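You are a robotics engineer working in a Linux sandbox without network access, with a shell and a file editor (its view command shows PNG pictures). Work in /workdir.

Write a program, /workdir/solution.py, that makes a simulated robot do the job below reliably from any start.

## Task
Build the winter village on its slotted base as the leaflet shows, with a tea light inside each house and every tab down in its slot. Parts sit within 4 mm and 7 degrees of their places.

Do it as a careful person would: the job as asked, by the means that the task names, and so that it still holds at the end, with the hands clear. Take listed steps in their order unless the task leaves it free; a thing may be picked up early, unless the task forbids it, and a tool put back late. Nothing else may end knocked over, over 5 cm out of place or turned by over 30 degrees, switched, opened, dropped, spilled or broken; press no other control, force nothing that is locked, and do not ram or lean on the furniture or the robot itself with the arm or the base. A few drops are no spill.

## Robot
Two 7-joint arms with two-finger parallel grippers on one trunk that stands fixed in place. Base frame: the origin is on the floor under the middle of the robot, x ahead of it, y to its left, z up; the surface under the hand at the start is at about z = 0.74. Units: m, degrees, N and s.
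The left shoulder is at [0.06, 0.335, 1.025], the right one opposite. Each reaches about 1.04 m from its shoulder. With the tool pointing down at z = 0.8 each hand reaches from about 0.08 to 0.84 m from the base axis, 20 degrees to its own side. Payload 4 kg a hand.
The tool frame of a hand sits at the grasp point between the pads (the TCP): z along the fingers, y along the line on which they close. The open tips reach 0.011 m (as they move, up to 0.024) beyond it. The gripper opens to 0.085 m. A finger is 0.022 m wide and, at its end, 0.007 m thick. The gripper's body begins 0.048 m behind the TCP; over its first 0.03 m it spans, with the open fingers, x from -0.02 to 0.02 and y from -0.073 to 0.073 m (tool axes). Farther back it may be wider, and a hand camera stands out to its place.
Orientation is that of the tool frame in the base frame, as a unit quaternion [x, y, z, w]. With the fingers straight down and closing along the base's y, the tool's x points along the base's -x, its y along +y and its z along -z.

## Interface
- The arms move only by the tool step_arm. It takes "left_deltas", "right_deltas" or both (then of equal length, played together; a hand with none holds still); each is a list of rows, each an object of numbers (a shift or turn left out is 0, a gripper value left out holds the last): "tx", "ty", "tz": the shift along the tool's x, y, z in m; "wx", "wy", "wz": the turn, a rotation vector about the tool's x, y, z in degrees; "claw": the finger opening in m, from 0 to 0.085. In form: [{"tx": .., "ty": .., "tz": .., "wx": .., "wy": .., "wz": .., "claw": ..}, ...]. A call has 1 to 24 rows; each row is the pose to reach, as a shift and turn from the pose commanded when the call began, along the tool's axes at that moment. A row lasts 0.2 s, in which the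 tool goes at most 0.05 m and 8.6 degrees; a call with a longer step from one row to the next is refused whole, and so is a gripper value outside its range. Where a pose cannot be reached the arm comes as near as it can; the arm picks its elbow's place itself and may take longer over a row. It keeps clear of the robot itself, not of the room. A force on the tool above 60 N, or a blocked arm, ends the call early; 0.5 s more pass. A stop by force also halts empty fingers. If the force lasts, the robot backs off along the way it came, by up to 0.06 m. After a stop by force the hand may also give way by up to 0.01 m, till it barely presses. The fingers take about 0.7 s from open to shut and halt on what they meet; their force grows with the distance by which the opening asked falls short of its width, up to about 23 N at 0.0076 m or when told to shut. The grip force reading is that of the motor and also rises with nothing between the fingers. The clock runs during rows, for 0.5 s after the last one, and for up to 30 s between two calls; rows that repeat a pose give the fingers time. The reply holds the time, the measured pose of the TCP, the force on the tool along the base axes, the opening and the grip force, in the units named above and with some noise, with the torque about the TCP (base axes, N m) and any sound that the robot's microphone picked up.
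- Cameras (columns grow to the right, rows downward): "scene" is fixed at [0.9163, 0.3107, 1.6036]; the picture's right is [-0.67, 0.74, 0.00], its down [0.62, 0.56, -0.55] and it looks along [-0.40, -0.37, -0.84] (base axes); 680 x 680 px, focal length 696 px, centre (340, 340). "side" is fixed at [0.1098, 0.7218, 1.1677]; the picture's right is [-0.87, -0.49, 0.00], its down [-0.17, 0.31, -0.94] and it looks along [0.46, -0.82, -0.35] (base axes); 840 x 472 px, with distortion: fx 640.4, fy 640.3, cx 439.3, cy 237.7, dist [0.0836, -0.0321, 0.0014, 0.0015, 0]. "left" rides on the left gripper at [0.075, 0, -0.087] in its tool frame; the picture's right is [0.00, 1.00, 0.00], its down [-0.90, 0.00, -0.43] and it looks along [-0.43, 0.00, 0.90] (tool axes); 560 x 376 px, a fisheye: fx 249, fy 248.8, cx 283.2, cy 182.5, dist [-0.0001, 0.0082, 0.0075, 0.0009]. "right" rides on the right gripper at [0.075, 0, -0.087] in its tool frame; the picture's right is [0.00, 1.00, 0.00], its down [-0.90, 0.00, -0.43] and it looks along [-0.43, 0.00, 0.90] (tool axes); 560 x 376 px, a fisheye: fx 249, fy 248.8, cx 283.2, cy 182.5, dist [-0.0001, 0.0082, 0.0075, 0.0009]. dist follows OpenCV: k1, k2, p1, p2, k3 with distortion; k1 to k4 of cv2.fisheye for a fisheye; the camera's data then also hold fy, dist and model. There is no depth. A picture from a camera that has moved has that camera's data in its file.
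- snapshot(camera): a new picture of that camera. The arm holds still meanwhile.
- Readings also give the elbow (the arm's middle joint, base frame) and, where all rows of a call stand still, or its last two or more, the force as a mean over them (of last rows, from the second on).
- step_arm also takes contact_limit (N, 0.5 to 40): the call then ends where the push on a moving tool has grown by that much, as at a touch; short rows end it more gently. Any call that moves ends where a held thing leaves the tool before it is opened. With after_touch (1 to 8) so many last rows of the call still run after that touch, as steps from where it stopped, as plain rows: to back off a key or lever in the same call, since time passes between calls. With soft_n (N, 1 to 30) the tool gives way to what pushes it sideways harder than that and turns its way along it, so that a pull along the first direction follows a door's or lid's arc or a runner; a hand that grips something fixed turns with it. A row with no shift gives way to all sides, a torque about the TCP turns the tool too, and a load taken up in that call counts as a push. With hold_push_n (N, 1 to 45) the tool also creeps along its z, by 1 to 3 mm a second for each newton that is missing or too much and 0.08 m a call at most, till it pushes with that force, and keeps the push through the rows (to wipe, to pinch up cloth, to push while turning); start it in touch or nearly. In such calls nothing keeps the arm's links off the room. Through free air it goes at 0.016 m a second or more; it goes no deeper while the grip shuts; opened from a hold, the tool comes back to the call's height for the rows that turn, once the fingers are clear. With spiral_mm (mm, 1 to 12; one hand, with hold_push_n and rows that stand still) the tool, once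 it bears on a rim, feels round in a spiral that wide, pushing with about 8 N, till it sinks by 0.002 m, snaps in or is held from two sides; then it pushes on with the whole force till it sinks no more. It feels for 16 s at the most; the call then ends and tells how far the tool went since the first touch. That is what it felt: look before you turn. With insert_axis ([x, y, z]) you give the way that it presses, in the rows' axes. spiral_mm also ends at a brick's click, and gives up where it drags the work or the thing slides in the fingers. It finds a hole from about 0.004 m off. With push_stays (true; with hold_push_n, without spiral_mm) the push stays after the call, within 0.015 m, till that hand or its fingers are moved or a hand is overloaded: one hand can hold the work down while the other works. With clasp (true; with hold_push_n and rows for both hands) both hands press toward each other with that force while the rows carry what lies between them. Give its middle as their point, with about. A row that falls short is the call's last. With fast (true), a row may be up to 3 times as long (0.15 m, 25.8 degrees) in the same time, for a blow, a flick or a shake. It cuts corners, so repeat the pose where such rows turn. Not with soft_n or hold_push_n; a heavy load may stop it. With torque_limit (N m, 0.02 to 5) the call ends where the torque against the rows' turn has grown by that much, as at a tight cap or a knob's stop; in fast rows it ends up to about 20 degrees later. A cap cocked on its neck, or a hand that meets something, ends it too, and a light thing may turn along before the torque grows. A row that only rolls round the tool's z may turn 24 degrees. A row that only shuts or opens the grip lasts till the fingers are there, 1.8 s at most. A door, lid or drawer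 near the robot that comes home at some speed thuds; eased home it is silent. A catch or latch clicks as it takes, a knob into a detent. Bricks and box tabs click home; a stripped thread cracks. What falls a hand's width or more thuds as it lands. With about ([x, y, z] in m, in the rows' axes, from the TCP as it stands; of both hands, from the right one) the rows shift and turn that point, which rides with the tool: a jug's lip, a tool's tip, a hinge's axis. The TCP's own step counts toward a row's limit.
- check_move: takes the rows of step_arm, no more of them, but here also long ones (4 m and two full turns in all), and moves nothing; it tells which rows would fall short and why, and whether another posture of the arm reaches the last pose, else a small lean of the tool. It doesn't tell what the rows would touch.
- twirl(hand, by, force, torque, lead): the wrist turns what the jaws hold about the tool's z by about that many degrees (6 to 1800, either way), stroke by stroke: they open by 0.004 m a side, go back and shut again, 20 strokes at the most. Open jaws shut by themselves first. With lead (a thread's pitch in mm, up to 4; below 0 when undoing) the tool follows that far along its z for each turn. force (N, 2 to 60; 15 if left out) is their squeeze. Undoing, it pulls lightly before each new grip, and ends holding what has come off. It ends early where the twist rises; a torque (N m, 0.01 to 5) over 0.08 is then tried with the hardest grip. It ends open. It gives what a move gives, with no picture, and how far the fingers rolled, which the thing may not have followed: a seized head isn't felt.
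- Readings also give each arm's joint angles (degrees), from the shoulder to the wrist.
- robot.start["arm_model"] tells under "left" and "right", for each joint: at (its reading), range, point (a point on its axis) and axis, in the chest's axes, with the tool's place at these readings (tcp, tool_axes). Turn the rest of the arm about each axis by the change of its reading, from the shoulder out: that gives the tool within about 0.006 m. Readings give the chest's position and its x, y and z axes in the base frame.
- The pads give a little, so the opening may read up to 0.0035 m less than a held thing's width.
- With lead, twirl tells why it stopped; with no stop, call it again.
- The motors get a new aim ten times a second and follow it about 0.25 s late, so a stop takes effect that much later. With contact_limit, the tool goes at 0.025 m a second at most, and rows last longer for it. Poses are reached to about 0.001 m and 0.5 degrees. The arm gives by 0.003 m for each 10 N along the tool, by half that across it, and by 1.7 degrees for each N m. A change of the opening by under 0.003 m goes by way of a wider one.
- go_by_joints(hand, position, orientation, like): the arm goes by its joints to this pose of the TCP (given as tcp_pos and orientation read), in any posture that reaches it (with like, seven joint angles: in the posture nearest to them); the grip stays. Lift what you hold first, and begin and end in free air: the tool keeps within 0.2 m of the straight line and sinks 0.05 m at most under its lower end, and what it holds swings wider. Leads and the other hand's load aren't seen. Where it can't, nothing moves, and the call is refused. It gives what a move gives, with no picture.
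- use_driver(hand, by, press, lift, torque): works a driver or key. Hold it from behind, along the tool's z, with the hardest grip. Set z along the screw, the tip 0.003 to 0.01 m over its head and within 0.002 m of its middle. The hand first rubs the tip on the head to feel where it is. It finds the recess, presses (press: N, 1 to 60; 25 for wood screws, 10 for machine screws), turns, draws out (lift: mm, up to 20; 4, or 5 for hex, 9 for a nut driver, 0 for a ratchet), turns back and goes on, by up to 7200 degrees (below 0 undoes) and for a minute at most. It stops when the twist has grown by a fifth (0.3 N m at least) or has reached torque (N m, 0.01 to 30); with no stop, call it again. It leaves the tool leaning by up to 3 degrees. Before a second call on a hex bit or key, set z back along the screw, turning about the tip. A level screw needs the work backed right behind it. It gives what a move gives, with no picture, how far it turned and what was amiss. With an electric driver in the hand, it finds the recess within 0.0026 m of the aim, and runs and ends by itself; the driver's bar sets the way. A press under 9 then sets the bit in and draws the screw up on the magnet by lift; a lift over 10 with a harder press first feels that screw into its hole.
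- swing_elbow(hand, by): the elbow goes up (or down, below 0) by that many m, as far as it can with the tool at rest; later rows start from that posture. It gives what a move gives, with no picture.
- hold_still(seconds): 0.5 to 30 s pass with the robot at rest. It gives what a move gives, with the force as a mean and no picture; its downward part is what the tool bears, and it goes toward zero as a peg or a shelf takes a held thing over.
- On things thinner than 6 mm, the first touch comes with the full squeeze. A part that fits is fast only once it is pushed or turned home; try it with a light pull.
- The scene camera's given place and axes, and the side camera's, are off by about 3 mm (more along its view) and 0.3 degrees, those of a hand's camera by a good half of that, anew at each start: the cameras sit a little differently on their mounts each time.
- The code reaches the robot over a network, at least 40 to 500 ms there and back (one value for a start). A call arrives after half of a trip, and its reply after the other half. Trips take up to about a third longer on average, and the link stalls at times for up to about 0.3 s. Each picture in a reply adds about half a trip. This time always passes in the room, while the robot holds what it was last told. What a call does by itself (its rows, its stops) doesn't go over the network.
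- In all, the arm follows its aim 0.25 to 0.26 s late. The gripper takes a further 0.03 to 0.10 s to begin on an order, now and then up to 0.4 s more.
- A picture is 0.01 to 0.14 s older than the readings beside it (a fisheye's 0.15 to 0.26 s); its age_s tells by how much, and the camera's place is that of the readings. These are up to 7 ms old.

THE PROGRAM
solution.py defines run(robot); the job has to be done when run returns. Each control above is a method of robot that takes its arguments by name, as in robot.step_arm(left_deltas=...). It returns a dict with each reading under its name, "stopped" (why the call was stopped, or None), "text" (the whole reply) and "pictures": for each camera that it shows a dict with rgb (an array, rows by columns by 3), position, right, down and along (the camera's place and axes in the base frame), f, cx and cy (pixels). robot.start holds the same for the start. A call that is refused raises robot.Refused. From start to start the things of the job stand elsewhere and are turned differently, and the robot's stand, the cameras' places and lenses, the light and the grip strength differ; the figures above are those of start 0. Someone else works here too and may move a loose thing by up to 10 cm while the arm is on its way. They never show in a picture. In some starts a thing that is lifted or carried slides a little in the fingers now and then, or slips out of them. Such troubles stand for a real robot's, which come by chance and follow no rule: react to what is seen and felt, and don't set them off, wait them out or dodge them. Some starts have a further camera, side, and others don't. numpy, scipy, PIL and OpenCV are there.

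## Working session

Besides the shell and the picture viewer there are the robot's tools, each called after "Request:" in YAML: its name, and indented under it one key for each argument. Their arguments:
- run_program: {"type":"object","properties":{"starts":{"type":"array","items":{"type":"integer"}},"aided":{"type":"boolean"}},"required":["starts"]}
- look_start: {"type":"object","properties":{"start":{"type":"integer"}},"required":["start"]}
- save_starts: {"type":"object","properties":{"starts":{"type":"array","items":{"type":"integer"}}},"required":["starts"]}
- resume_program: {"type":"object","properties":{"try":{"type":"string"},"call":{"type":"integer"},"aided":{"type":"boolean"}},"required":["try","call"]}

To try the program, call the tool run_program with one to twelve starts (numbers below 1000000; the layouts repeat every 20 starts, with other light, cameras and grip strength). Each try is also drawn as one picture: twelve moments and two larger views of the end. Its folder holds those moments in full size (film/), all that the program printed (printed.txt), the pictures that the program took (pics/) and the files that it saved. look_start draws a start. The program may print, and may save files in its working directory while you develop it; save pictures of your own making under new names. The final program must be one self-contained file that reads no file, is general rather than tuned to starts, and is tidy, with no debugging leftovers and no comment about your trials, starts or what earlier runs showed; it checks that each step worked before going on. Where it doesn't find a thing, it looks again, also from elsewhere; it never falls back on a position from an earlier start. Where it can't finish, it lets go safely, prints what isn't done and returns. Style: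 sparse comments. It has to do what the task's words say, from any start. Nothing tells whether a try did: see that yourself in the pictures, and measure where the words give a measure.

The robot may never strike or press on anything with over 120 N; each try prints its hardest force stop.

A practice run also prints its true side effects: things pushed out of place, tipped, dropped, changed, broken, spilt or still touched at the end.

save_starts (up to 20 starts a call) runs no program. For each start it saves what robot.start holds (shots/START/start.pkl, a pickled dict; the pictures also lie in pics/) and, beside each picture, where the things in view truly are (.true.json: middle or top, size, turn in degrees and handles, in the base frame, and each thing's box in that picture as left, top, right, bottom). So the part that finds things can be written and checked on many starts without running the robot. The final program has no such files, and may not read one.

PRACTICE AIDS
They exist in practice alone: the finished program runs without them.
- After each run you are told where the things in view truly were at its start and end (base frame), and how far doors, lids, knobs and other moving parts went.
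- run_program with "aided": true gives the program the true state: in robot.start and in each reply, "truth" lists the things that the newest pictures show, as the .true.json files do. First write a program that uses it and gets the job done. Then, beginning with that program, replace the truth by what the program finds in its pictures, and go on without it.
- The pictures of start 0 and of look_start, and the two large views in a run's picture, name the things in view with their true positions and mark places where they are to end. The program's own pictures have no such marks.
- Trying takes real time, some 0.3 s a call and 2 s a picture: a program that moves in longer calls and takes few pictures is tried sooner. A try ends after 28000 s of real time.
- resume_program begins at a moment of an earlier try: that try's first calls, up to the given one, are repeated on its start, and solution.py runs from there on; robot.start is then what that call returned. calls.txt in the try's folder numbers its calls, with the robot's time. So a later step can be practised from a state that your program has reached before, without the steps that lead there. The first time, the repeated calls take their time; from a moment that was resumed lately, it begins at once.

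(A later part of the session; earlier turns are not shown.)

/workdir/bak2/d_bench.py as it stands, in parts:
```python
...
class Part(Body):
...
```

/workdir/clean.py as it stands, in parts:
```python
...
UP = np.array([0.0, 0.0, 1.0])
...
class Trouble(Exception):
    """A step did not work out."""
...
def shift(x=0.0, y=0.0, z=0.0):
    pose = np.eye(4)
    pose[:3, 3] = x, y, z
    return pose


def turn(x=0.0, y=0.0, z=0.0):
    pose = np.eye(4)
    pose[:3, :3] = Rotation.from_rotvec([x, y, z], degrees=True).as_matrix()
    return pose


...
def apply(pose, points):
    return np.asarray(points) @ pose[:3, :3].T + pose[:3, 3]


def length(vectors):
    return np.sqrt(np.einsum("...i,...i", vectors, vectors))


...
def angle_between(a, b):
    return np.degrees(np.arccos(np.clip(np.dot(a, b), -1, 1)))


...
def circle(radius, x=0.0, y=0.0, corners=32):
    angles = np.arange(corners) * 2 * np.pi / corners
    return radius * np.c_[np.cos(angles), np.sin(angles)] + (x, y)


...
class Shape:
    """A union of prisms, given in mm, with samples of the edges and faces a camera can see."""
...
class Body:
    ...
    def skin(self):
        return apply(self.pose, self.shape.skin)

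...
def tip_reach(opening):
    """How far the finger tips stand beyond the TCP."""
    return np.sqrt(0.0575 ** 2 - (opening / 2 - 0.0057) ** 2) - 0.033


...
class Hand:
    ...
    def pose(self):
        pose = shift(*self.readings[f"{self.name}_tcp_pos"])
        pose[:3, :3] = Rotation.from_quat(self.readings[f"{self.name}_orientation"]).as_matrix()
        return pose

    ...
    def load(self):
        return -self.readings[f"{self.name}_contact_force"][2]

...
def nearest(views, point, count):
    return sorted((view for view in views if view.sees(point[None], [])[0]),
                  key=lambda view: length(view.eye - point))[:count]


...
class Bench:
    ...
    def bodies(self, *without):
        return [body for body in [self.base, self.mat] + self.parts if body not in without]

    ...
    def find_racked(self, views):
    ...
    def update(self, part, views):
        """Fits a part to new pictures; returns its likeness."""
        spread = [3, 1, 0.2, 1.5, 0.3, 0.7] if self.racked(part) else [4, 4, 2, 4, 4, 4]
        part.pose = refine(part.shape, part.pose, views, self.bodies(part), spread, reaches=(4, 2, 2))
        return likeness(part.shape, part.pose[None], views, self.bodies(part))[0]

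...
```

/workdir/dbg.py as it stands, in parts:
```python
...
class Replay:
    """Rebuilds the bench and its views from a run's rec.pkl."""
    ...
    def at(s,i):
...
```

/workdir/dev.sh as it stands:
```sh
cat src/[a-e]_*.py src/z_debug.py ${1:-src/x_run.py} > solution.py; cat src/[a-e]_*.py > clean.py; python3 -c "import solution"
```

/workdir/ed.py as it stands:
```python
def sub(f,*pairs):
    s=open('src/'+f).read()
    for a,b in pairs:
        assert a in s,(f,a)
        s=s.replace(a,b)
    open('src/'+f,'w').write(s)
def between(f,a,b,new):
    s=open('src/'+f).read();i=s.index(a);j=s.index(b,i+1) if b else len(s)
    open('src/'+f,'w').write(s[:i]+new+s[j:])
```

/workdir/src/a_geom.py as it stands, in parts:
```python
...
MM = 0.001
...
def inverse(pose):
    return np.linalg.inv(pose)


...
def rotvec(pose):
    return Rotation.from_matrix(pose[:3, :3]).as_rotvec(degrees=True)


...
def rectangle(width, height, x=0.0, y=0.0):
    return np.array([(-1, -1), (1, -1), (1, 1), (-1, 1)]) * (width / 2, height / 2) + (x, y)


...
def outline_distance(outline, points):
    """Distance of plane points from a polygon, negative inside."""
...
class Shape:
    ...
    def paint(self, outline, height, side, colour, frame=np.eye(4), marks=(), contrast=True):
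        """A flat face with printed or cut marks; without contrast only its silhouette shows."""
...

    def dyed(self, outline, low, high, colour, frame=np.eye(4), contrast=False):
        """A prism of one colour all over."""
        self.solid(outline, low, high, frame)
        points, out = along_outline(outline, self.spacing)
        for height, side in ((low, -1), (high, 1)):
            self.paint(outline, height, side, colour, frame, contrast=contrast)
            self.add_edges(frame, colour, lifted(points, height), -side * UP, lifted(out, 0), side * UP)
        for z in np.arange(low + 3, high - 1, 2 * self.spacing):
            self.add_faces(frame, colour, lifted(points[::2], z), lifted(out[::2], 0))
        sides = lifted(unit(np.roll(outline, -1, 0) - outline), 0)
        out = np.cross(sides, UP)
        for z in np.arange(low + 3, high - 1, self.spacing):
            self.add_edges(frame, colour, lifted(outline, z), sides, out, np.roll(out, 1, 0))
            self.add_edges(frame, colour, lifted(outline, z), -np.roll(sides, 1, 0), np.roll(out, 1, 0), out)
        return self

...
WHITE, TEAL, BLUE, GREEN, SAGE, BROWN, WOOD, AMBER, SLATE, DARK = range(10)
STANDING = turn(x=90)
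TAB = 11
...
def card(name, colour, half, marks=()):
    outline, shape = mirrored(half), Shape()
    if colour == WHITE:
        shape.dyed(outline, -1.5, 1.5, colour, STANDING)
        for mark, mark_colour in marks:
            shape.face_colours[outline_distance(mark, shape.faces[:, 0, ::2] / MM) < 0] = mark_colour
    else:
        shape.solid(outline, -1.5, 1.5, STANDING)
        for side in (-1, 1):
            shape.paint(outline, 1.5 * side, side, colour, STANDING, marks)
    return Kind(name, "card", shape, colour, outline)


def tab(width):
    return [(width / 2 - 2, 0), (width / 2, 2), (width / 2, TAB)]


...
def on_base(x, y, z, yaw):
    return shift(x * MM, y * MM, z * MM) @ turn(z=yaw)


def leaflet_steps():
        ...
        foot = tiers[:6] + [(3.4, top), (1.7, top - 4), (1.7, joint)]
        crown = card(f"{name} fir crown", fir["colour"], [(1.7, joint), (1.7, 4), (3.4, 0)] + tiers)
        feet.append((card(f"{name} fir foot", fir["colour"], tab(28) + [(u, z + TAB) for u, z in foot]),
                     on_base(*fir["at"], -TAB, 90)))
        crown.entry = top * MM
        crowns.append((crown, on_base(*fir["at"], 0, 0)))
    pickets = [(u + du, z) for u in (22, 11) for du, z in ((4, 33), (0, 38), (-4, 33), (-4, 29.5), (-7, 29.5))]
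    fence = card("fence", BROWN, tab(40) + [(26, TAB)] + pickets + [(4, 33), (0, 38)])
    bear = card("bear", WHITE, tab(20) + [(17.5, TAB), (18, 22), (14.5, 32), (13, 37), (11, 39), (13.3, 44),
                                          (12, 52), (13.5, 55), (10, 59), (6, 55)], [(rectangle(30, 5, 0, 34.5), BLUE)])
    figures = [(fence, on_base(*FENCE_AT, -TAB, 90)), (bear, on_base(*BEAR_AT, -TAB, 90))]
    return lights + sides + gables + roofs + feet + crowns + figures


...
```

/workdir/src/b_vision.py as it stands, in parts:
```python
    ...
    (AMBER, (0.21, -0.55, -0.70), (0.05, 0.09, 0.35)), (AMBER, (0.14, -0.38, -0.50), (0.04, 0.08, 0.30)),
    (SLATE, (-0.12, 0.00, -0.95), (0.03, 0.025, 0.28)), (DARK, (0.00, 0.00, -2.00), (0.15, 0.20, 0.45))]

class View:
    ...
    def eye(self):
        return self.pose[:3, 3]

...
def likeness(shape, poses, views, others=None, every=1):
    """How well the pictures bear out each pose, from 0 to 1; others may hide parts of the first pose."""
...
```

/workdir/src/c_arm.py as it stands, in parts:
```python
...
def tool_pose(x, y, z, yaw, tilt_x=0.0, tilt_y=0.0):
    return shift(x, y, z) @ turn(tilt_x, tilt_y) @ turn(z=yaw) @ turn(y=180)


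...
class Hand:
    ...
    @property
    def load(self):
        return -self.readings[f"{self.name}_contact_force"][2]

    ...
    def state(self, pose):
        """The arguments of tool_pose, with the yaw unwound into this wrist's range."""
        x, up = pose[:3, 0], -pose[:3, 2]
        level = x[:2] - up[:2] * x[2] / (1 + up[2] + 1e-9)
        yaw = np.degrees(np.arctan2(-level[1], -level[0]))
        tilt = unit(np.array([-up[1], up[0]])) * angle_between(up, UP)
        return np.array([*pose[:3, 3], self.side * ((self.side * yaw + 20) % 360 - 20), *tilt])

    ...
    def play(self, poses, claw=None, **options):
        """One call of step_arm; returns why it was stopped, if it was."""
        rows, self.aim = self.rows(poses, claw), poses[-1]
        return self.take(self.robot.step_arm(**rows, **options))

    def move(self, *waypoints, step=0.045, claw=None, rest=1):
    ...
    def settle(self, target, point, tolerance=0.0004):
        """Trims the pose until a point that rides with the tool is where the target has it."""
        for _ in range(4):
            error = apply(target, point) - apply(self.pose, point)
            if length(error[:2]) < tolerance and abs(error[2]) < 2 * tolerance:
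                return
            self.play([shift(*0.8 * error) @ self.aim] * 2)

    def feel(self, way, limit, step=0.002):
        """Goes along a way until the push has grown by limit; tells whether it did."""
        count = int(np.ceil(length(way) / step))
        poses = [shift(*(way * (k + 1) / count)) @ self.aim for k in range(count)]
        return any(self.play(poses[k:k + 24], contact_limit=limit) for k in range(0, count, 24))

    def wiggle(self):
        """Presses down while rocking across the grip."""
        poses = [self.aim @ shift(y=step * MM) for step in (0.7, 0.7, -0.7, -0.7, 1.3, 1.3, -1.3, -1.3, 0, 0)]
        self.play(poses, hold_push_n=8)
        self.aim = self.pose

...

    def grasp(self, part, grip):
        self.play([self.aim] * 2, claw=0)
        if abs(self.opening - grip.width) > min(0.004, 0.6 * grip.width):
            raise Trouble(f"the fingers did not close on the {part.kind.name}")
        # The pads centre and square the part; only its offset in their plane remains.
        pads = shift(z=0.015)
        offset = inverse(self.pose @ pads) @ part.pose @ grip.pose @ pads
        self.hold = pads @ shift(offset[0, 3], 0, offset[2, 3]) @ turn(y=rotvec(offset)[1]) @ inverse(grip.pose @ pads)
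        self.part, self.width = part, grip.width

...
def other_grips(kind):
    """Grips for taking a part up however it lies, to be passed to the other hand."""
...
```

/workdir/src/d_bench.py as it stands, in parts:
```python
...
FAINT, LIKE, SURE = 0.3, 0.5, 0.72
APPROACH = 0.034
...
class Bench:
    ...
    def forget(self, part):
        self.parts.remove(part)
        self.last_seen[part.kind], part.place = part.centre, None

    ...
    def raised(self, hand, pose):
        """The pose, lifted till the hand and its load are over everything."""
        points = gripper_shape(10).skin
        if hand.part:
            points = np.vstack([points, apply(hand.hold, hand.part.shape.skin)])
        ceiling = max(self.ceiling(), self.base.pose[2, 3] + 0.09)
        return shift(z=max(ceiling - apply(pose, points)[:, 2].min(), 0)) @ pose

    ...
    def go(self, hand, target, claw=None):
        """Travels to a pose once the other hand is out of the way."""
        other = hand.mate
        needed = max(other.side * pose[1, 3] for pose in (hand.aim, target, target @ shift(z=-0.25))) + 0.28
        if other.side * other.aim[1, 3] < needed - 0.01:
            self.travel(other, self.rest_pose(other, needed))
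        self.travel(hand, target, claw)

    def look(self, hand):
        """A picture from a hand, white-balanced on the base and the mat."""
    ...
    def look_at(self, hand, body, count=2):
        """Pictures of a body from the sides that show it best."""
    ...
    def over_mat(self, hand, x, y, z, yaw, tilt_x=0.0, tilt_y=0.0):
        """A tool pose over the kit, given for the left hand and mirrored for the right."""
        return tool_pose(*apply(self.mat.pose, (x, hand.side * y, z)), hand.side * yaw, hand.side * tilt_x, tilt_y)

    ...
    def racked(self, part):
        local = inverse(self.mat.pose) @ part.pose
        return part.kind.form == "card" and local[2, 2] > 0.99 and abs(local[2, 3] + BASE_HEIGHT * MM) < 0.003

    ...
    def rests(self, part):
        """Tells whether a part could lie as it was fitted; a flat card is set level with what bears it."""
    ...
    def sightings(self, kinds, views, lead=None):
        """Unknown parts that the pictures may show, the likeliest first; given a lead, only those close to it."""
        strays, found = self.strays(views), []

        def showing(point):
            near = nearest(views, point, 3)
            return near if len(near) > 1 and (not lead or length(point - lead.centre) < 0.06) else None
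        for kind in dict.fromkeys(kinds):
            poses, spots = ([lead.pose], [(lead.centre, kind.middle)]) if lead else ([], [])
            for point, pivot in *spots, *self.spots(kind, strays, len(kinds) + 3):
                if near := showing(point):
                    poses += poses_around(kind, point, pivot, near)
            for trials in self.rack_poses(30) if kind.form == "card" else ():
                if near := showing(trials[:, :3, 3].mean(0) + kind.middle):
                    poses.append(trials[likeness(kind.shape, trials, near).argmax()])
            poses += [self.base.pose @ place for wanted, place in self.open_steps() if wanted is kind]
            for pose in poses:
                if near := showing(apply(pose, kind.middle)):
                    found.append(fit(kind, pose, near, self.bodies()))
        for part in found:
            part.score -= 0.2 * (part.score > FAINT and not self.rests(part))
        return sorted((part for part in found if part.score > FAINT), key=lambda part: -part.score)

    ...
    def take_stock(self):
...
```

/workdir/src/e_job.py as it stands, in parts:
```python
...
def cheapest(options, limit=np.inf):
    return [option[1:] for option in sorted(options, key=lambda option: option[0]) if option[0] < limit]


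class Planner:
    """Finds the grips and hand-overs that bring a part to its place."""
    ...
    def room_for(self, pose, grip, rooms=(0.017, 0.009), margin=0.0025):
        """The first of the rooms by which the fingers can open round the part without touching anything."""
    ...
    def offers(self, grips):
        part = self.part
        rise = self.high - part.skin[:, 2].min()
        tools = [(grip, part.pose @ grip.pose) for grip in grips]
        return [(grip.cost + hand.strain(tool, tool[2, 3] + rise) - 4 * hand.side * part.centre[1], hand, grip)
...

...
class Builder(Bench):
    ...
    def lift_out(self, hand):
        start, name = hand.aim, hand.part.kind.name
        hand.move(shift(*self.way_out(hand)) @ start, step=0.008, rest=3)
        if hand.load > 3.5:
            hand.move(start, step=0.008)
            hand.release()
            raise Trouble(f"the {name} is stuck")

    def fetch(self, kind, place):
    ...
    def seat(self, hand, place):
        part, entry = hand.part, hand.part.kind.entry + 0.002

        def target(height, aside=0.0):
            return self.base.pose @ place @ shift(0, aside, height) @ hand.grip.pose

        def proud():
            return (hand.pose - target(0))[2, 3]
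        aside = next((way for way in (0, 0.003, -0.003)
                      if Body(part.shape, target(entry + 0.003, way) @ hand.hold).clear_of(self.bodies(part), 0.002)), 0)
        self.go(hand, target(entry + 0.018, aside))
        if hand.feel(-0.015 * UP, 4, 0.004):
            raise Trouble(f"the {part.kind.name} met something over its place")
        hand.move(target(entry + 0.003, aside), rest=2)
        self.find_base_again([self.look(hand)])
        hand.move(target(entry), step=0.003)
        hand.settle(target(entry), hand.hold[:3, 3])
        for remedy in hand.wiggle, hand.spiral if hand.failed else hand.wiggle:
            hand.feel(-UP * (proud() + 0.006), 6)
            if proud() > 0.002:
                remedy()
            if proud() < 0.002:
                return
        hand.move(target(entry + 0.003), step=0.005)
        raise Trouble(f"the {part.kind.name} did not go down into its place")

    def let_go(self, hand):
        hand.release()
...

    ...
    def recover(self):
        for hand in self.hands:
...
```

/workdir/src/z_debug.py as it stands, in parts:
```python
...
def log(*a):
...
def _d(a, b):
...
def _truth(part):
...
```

View /workdir/v/a.png

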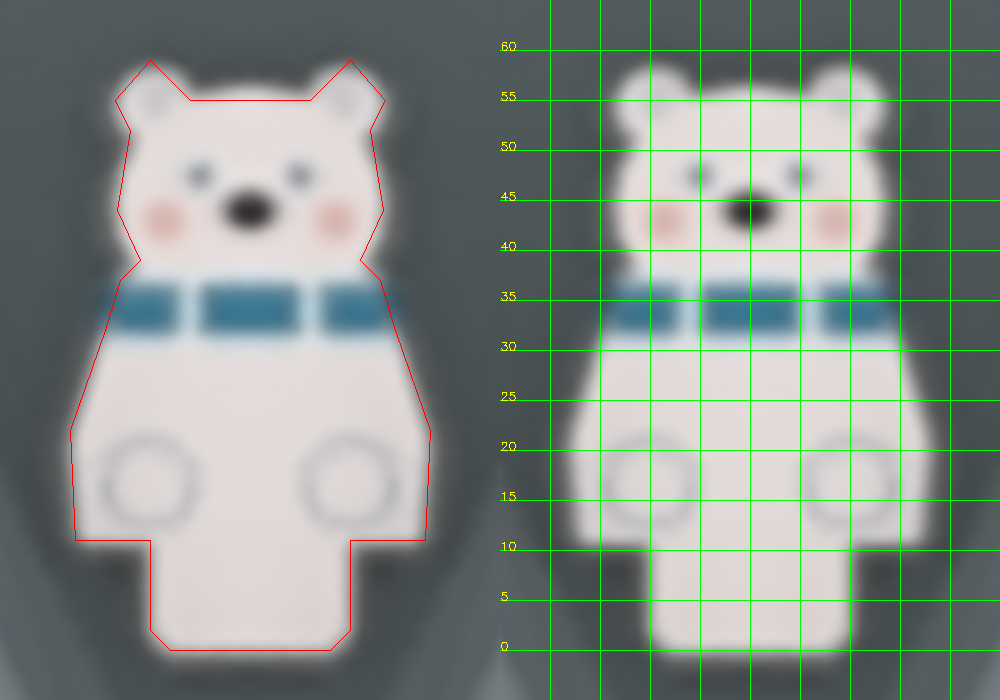

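```bash
cd /workdir; cat > t_bear.py <<'E'
from dbg import *
for s in range(60,70):
    run=f'016_start{s}';R=Replay(run);k=R.kinds['bear'];b=R.b;out=[]
    idx=R.idx('survey')[:8];R.at(idx[-1]+1);leaf=b.leaflet.pose;views=[R.at(j) for j in idx];b.leaflet.pose=leaf;b.find_racked(views)
    sc={p:likeness(p.shape,p.pose[None],nearest(views,p.centre,4),b.bodies(p))[0] for p in b.parts};p=next(p for p in b.parts if p.kind is k);P0=p.pose
    out+=[len(sc),min(v for q,v in sc.items() if q is not p),sc[p]]
    i0=R.idx('inspect')[-2];n=int([l for l in open(f'runs/{run}/log.txt') if 'STEP bear' in l][0].split()[-1])
    for j,I in enumerate(([i for i,d in enumerate(R.rec) if d['n']>n][:2],[i0+3,i0+4],R.idx('review')[-4:])):
        views=[R.at(i) for i in I];p=next(p for p in b.parts if p.kind is k)
        if j==0: p.pose=P0
        out.append(b.update(p,views))
        if j==0: L=inverse(b.mat.pose@on_base(-105,220,-18,90))@p.pose
    print(s,np.array(out),L[:3,3]*1e3,rotvec(L))
E
python3 t_bear.py > s0.txt &
sleep 3; cat > e1.py <<'E'
from ed import *
sub('a_geom.py',('def dyed(self, outline, low, high, colour, frame=np.eye(4), contrast=False):','def dyed(self, outline, low, high, colour, frame=np.eye(4), marks=(), contrast=False):'),
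('self.paint(outline, height, side, colour, frame, contrast=contrast)','self.paint(outline, height, side, colour, frame, marks, contrast)'),
('''        shape.dyed(outline, -1.5, 1.5, colour, STANDING)
        for mark, mark_colour in marks:
            shape.face_colours[outline_distance(mark, shape.faces[:, 0, ::2] / MM) < 0] = mark_colour
''','''        shape.dyed(outline, -1.5, 1.5, colour, STANDING, marks)
'''))
between('a_geom.py','    bear = card(','    figures = ','''    head = [(11, 39), (13.3, 44), (11.8, 51), (13.5, 55), (10, 58.6), (5.5, 55.6)]
    scarf = [(rectangle(width, 5.2, u, 34.1), BLUE) for width, u in ((6.6, -10.5), (10.6, 0), (6.6, 10.5))]
    bear = card("bear", WHITE, tab(20) + [(17.3, TAB), (18, 21), (14.5, 32), (13, 37)] + head, scarf)
''')
sub('b_vision.py',('''    (SLATE, (-0.12, 0.00, -0.95), (0.03, 0.025, 0.28)), (DARK, (0.00, 0.00, -2.00), (0.15, 0.20, 0.45))]''',
'''    (BLUE, (-0.26, 0.06, -1.10), (0.08, 0.04, 0.20)), (SLATE, (-0.12, 0.00, -0.95), (0.03, 0.025, 0.28)),
    (DARK, (0.00, 0.00, -2.00), (0.15, 0.20, 0.45))]'''))
E
python3 e1.py; sh dev.sh; python3 t_bear.py > s1.txt; wait; cat s0.txt; echo; cat s1.txt
```

```text
60 [14.    0.36  0.36  0.52  0.72  0.44] [-0.08  0.07  0.29] [ 3.57 -0.04  0.12]
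61 [14.    0.38  0.27  0.56  0.69  0.41] [-0.26  1.1   0.21] [ 3.16 -0.05 -0.04]
62 [14.    0.29  0.27  0.32  0.67  0.44] [ 0.65 -0.11  0.16] [ 4.72 -0.01 -0.18]
63 [14.    0.36  0.34  0.44  0.68  0.41] [-0.06  0.92  0.15] [ 3.26 -0.02  0.09]
64 [14.    0.38  0.34  0.53  0.71  0.44] [ 0.48 -0.99  0.19] [ 5.34 -0.03  0.14]
65 [14.    0.43  0.36  0.53  0.69  0.52] [-0.33  0.6   0.19] [4.03 0.04 0.08]
66 [14.    0.4   0.44  0.58  0.74  0.49] [ 0.13 -0.05  0.29] [ 3.5   0.04 -0.13]
67 [14.    0.45  0.29  0.44  0.72  0.38] [-0.83  0.58  0.13] [ 3.95  0.01 -0.08]
68 [14.    0.39  0.28  0.36  0.68  0.44] [-0.   -0.11  0.25] [ 1.93 -0.07 -0.06]
69 [14.    0.24  0.29  0.33  0.7   0.5 ] [0.54 0.01 0.1 ] [ 4.7  -0.06  0.1 ]

60 [14.    0.4   0.55  0.62  0.76  0.58] [-0.06 -0.54  0.31] [ 3.17 -0.03  0.02]
61 [14.    0.41  0.39  0.63  0.75  0.46] [-0.26  0.81  0.14] [ 3.15 -0.01  0.01]
62 [14.    0.32  0.29  0.49  0.73  0.45] [ 0.83 -1.18  0.38] [ 4.76  0.06 -0.11]
63 [14.    0.39  0.49  0.6   0.74  0.46] [-0.05  0.67  0.24] [ 3.47 -0.06  0.09]
64 [14.    0.4   0.51  0.62  0.74  0.49] [ 0.47 -1.46  0.1 ] [ 4.88 -0.03 -0.03]
65 [14.    0.43  0.52  0.63  0.75  0.58] [-0.26  0.67  0.06] [4.11 0.01 0.09]
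66 [14.    0.42  0.55  0.67  0.75  0.63] [ 0.13 -0.3   0.31] [ 3.35  0.03 -0.14]
67 [14.    0.46  0.38  0.57  0.73  0.5 ] [-0.17 -1.3   0.31] [ 3.11 -0.05 -0.09]
68 [14.    0.44  0.31  0.55  0.71  0.47] [0.01 0.3  0.55] [ 2.07 -0.08 -0.11]
69 [14.    0.31  0.46  0.6   0.75  0.63] [ 0.64 -1.66  0.34] [ 4.59 -0.07  0.02]
```

```bash
cd /workdir; for s in 63 64 67; do echo == $s; sed -n '/STEP short fir foot/,/STEP short fir crown/p' runs/016_start$s/log.txt | grep -E 'closed|TROUBLE|stopped|inspect|update' | cut -c1-120; done; python3 - <<'E'
import pickle,numpy as np
L=[]
for s in range(60,70):
    C=pickle.load(open(f'runs/016_start{s}/calls.pkl','rb'))
    L+=[c[8][2] for c in C if 'lift_out' in c[7]]
    for a,b,c in zip(C,C[1:],C[2:]):
        if 'grasp' in c[7] and 'feel' in a[7] and 'feel' in b[7]: print(s,b[0],round(a[3][2]*1e3,1),round(b[3][2]*1e3,1),bool(b[6]),b[8],'->',round(c[3][2]*1e3,1),c[8],round(b[4]*1e3,1),round(c[4]*1e3,1))
print(np.percentile(L,[0,1,5,50,95,100]))
E
```

```text
== 63
[1040]   update short fir foot 0.61 [0.3 0.1 0.1 0.2 0.1 0. ] 
[1049]   closed left call 621 cost 0.0 w 3.0/2.9  [90. -0.  2.] [ 0.8  0.  -0.2  0.  -0.2  0. ]
[1051]   stopped 624 stopped in row 19 (left hand): the held thing left the tool; the commanded pose is now the measured
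[1056] TROUBLE in inspect call 624 : the short fir foot slipped out of the fingers
[1104]   update short fir foot 0.84 [-0.2 -2.1  0.  -0.   0.  -0.7] 
[1127] TROUBLE in close_on call 658 : the fingers did not close on the short fir foot
[1185]   update short fir foot 0.83 [ 0.  -2.  -0.2 -0.1 -0.1 -0.1] 
[1205]   closed left call 693 cost 2.5 w 37.8/37.3  [127.   4.   4.] [ 1.  -0.  -0.4 -0.  -0.4  0. ]
[1217]   inspect [ 0.  -1.6 -0.   0.2  0.   0. ] 0.80
[1240]   closed right call 711 cost 0.5 w 3.0/3.0  [-180.   46.    0.] [ 0.  -0.   0.2 -0.   0.1  0. ]
[1264]   inspect [-0.4 -0.   0.1 -0.   0.3  0. ] 0.67
[1309]   update tall fir foot 0.71 [ 0.9  0.6 -0.3  2.   0.  -0.3] 
[1319]   closed right call 757 cost 0.0 w 3.0/2.8  [-90.   0.   5.] [-0.1 -0.  -0.4  0.  -0.   0. ]
[1322]   stopped 760 stopped in row 14 (right hand): the held thing left the tool; the commanded pose is now the measure
[1325] TROUBLE in inspect call 760 : the tall fir foot slipped out of the fingers
[1373]   update tall fir foot 0.83 [ 0.  -0.5 -0.1 -0.8 -0.1 -0.9] 
[1390]   closed right call 793 cost 1.9 w 47.0/47.1  [-95.   0.   1.] [-0.1 -0.   1.   0.   0.2  0. ]
[1400]   inspect [-0.  -1.2 -0.2 -0.   0.  -0. ] 0.75
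[1424]   closed left call 811 cost 0.5 w 3.0/3.1  [180. -45.   0.] [-0.5  0.   0.7  0.   0.4 -0. ]
[1441]   inspect [-0.1  0.  -0.3  0.   0.   0. ] 0.73
== 64
[1034]   update short fir foot 0.59 [ 0.6 -0.3 -0.2 -0.4 -0.  -0.4] 
[1044]   closed left call 573 cost 0.0 w 3.0/3.0  [90.  0.  4.] [ 0.6  0.   0.6  0.  -0.   0. ]
[1057]   inspect [-0.2 -0.   0.5 -0.   0.1  0. ] 0.62
[1062]   stopped 585 stopped in row 13 (left hand): the held thing left the tool; the commanded pose is now the measured
[1065] TROUBLE in seat call 585 : the short fir foot slipped out of the fingers
[1187]   update short fir foot 0.72 [ 0.3  0.  -0.2 -0.1  0.1 -0.6] 
[1210] TROUBLE in close_on call 656 : the fingers did not close on the short fir foot
[1278]   update short fir foot 0.73 [ 1.   0.3  0.6  1.9 -0.7 -2.5] 
[1302] TROUBLE in close_on call 692 : the fingers did not close on the short fir foot
[1440]   update short fir foot 0.71 [-0.3  0.4  0.4  0.6 -0.   0.3] 
[1468]   closed left call 767 cost 3.9 w 36.9/36.6 flush [205.  -0.   0.] [-0.1  0.   0.5  0.   0.2  0. ]
[1480]   inspect [-0.2  0.  -0.1 -0.2 -0.  -0.1] 0.72
[1506]   closed right call 784 cost 0.5 w 3.0/3.3  [-188.   46.   16.] [-1.7 -0.  -0.6 -0.   0.4 -0. ]
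[1520]   inspect [-0.4 -0.   0.1 -0.  -0.  -0. ] 0.66
[1568]   update tall fir foot 0.73 [-0.6  0.3  0.1  3.6 -0.  -0.4] 
[1578]   closed right call 825 cost 0.0 w 3.0/3.0  [-90.  -0.   6.] [ 1.1  0.   0.   0.  -0.2  0. ]
[1590]   inspect [ 0.2  0.  -0.6  0.  -0.1  0. ] 0.76
== 67
[1004]   update short fir foot 0.64 [-0.  -0.2  0.1 -0.2 -0.   0.1] 
[1016]   closed left call 573 cost 0.0 w 3.0/3.0  [90. -0.  2.] [-0.5  0.   0.6  0.   0.4  0. ]
[1029]   inspect [-0.7 -0.   0.3 -0.   0.2  0. ] 0.59
[1033]   stopped 585 stopped in row 12 (left hand): the held thing left the tool; the commanded pose is now the measured
[1036] TROUBLE in seat call 585 : the short fir foot slipped out of the fingers
[1101]   update short fir foot 0.73 [ 0.1 -0.1  0.2 -0.2 -0.4  0.9] 
[1134]   closed left call 618 cost 2.4 w 60.9/60.3 flush [144.  -2.  -1.] [ 1.2 -0.   0.2 -0.   0.2 -0. ]
[1144]   inspect [ 1.   1.5 -0.  -0.   0.   0.2] 0.66
[1156]   stopped 629 stopped in row 5 (left hand): the held thing left the tool; the commanded pose is now the measured 
[1158] TROUBLE in hand_over call 629 : the short fir foot slipped out of the fingers
[1211]   update short fir foot 0.87 [ 0.5 -0.1 -0.1 -0.4  0.  -1.3] 
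[1239]   closed left call 664 cost 2.9 w 45.0/45.3 flush [132.   1.   1.] [ 1.1  0.   0.4 -0.  -0.   0. ]
[1251]   inspect [-0.7  0.8  1.3 -0.  -0.  -0. ] 0.75
[1276]   closed right call 683 cost 0.2 w 3.0/3.2  [-180.   45.    0.] [ 0.5 -0.   0.7  0.  -0.3  0. ]
[1294]   inspect [ 0.6  0.  -0.   0.  -0.3 -0. ] 0.68
[1337]   update tall fir foot 0.74 [-0.2  0.6 -0.   2.  -0.  -0.1] 
[1347]   closed right call 724 cost 0.0 w 3.0/2.7  [-90.   0.   4.] [-0.   0.   0.6  0.   0.3  0. ]
[1359]   inspect [-0.  -0.  -0.1 -0.   0.1  0. ] 0.75
63 657 780.4 780.0 True [0.3, 0.1, 0.7] -> 782.1 [1.1, 1.6, 6.6] 54.7 0.0
64 655 790.2 786.6 True [-1.0, 0.3, 1.0] -> 792.7 [-0.6, 4.3, 12.1] 54.5 0.0
64 691 788.6 787.3 True [0.1, 0.5, 0.6] -> 792.9 [-0.9, 2.3, 6.4] 54.0 0.1
64 766 791.0 787.8 True [-0.5, 0.0, 0.8] -> 789.0 [0.8, 0.9, 2.2] 46.6 36.6
67 617 786.7 783.2 True [0.3, -0.1, 0.8] -> 785.7 [-1.4, 1.9, 6.0] 70.3 60.3
67 663 772.0 768.3 True [-0.6, 0.0, 0.7] -> 770.1 [-0.8, 1.2, 3.8] 54.6 45.3
[-1.4   -1.312 -0.9   -0.1    0.6    1.2  ]
```

```bash
cd /workdir; cat > e1.py <<'E'
from ed import *
between('c_arm.py','    def wiggle(','    def grasp(','''    def wiggle(self, centre):
        """Presses down while circling round a pose, giving way to any push from the side."""
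        give = 0.25 * np.clip(self.force[:2], -4, 4)
        ways = np.vstack([circle(0.7, corners=6), circle(1.3, corners=8), np.zeros((2, 2))]) + give
        self.play([shift(*way * MM) @ centre for way in ways], hold_push_n=8)
        self.aim = self.pose

    def spiral(self, centre):
        self.play([centre])
        self.play([self.aim] * 10, hold_push_n=9, spiral_mm=3, insert_axis=(-UP @ self.aim[:3, :3]).tolist())
        self.aim = self.pose

''')
sub('c_arm.py',('''    def load(self):
        return -self.readings[f"{self.name}_contact_force"][2]''','''    def force(self):
        return self.readings[f"{self.name}_contact_force"]'''))
sub('e_job.py',('hand.load > 3.5','hand.force[2] < -3'),('                remedy()\n','                remedy(target(proud()))\n'))
sub('d_bench.py',('''            part.score -= 0.2 * (part.score > FAINT and not self.rests(part))''','''            if part.score > FAINT:
                part.score += 0.1 * self.racked(part) if self.rests(part) else -0.2'''))
E
python3 e1.py; cat > src/x_flat.py <<'E'
_DROP = 0; _SEED = 0
def _build(self):
    rng = _T['rng']
    self.take_stock()
    kinds = {k.name: k for k, _ in self.steps}; places = {k.name: p for k, p in self.steps}
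    names = ['short fir foot', 'tall fir foot', 'short fir crown', 'tall fir crown', 'bear', 'fence']
    for name in rng.permutation(names)[:2]:
        kind = kinds[name]
        try:
            self.fetch(kind, places[name]); hand = self.holder; part = hand.part
            taken = apply(inverse(self.mat.pose), np.vstack([b.skin for b in self.bodies(part)])); taken = taken[taken[:, 2] > -0.016, :2]
            spot = max(product((-0.15, -0.14, -0.13), np.arange(-.16, .17, .01)), key=lambda s: length(taken - s).min())
            self.go(hand, self.raised(hand, self.over_mat(hand, spot[0], spot[1] * hand.side, 0, 180, -45)))
            hand.move(shift(*(apply(self.mat.pose, [*spot, 0]) - part.centre)[:2], 0.752 - part.skin[:, 2].min()) @ hand.aim); self.let_go(hand)
        except Trouble as e:
            log('SETUP', e); self.recover(); continue
        for trial in range(11):
            try:
                if part in self.parts: self.forget(part)
                area = Body(Shape(6).paint(circle(50), 0, 1, WHITE), shift(*self.last_seen[kind][:2], 0.75))
                views = self.look_at(hand, area, 2)
                S = self.sightings([kind], views, Part(kind, shift(*area.pose[:3, 3]) @ turn(x=90) @ shift(*-kind.middle)))
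                if not S or S[0].score < .55: log('LOST', name); continue
                part = S[0]; self.parts.append(part); tr = _truth(part); pl = Planner(self, part, places[name])
                G = [g for h, g in cheapest(pl.offers(other_grips(kind))) if h is hand]
                seen = {}
                for g in G[:400]:
                    w = round(g.width * 1e3)
                    if w not in seen and len(seen) < 5 and pl.room_for(part.pose, g): seen[w] = g
                if not seen: log('NOGRIP', name); break
                grip = list(seen.values())[rng.integers(len(seen))]; var = rng.choice(list('ABC'))
                tool = part.pose @ grip.pose
                self.go(hand, tool @ shift(z=-APPROACH), grip.width + 0.009)
                hand.settle(tool @ shift(z=-APPROACH), (APPROACH + 0.024) * UP, 0.0008)
                if hand.feel((APPROACH - 0.002) * tool[:3, 2], 5, 0.004): raise Trouble('met')
                t = hand.feel(0.009 * tool[:3, 2], 2.5, 0.001); z0 = apply(hand.pose, tip_reach(hand.opening) * UP)[2] * 1e3
                off = _d(tool, hand.pose); W = grip.width; O = []
                for claw in {'A': [0], 'B': [W + .002, W - .004], 'C': [W + .002, W - .004, W - .009]}[var]:
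                    hand.play([hand.aim] * 2, claw=claw); O.append((round(hand.opening * 1e3, 1), hand.force[2], hand.readings[hand.name + '_gripper_force']))
                self.look(hand); start = hand.aim; res = 'close'
                if hand.opening > W - .003:
                    res = 'lift'
                    try:
                        hand.move(shift(z=0.015) @ start, step=0.008, rest=3)
                        up = self.raised(hand, shift(z=0.12) @ start); x, y, z, yaw, *_ = hand.state(up)
                        hand.move(up, rest=3); res = 'swing'
                        hand.move(tool_pose(x + .05, y, z + .06, yaw, -50 * hand.side), up, rest=3)
                        f = hand.readings[hand.name + '_gripper_force']; O.append((round(hand.opening * 1e3, 1), f))
                        if hand.opening > W - .003: res = 'ok'
                    except Trouble as e: pass
                    back = shift(*(apply(self.mat.pose, [*spot, 0]) - part.centre)[:2], 0.006) @ start @ turn(z=rng.uniform(-30, 30))
                    hand.move(shift(z=0.1) @ back, back, rest=2)
                log('TEST', name.replace(' ', '_'), var, res, 'w %.1f c %.1f' % (W * 1e3, grip.cost), 'n', self.robot.n, 'tilt %.0f' % angle_between(tool[:3, 2], -UP), 'tip %.1f' % z0, t, off[:3], O, tr)
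                self.let_go(hand)
            except Trouble as e:
                log('ERR', e); self.let_go(hand)
Builder.build = _build
E
sh dev.sh src/x_flat.py
```

```text
(no output)
```

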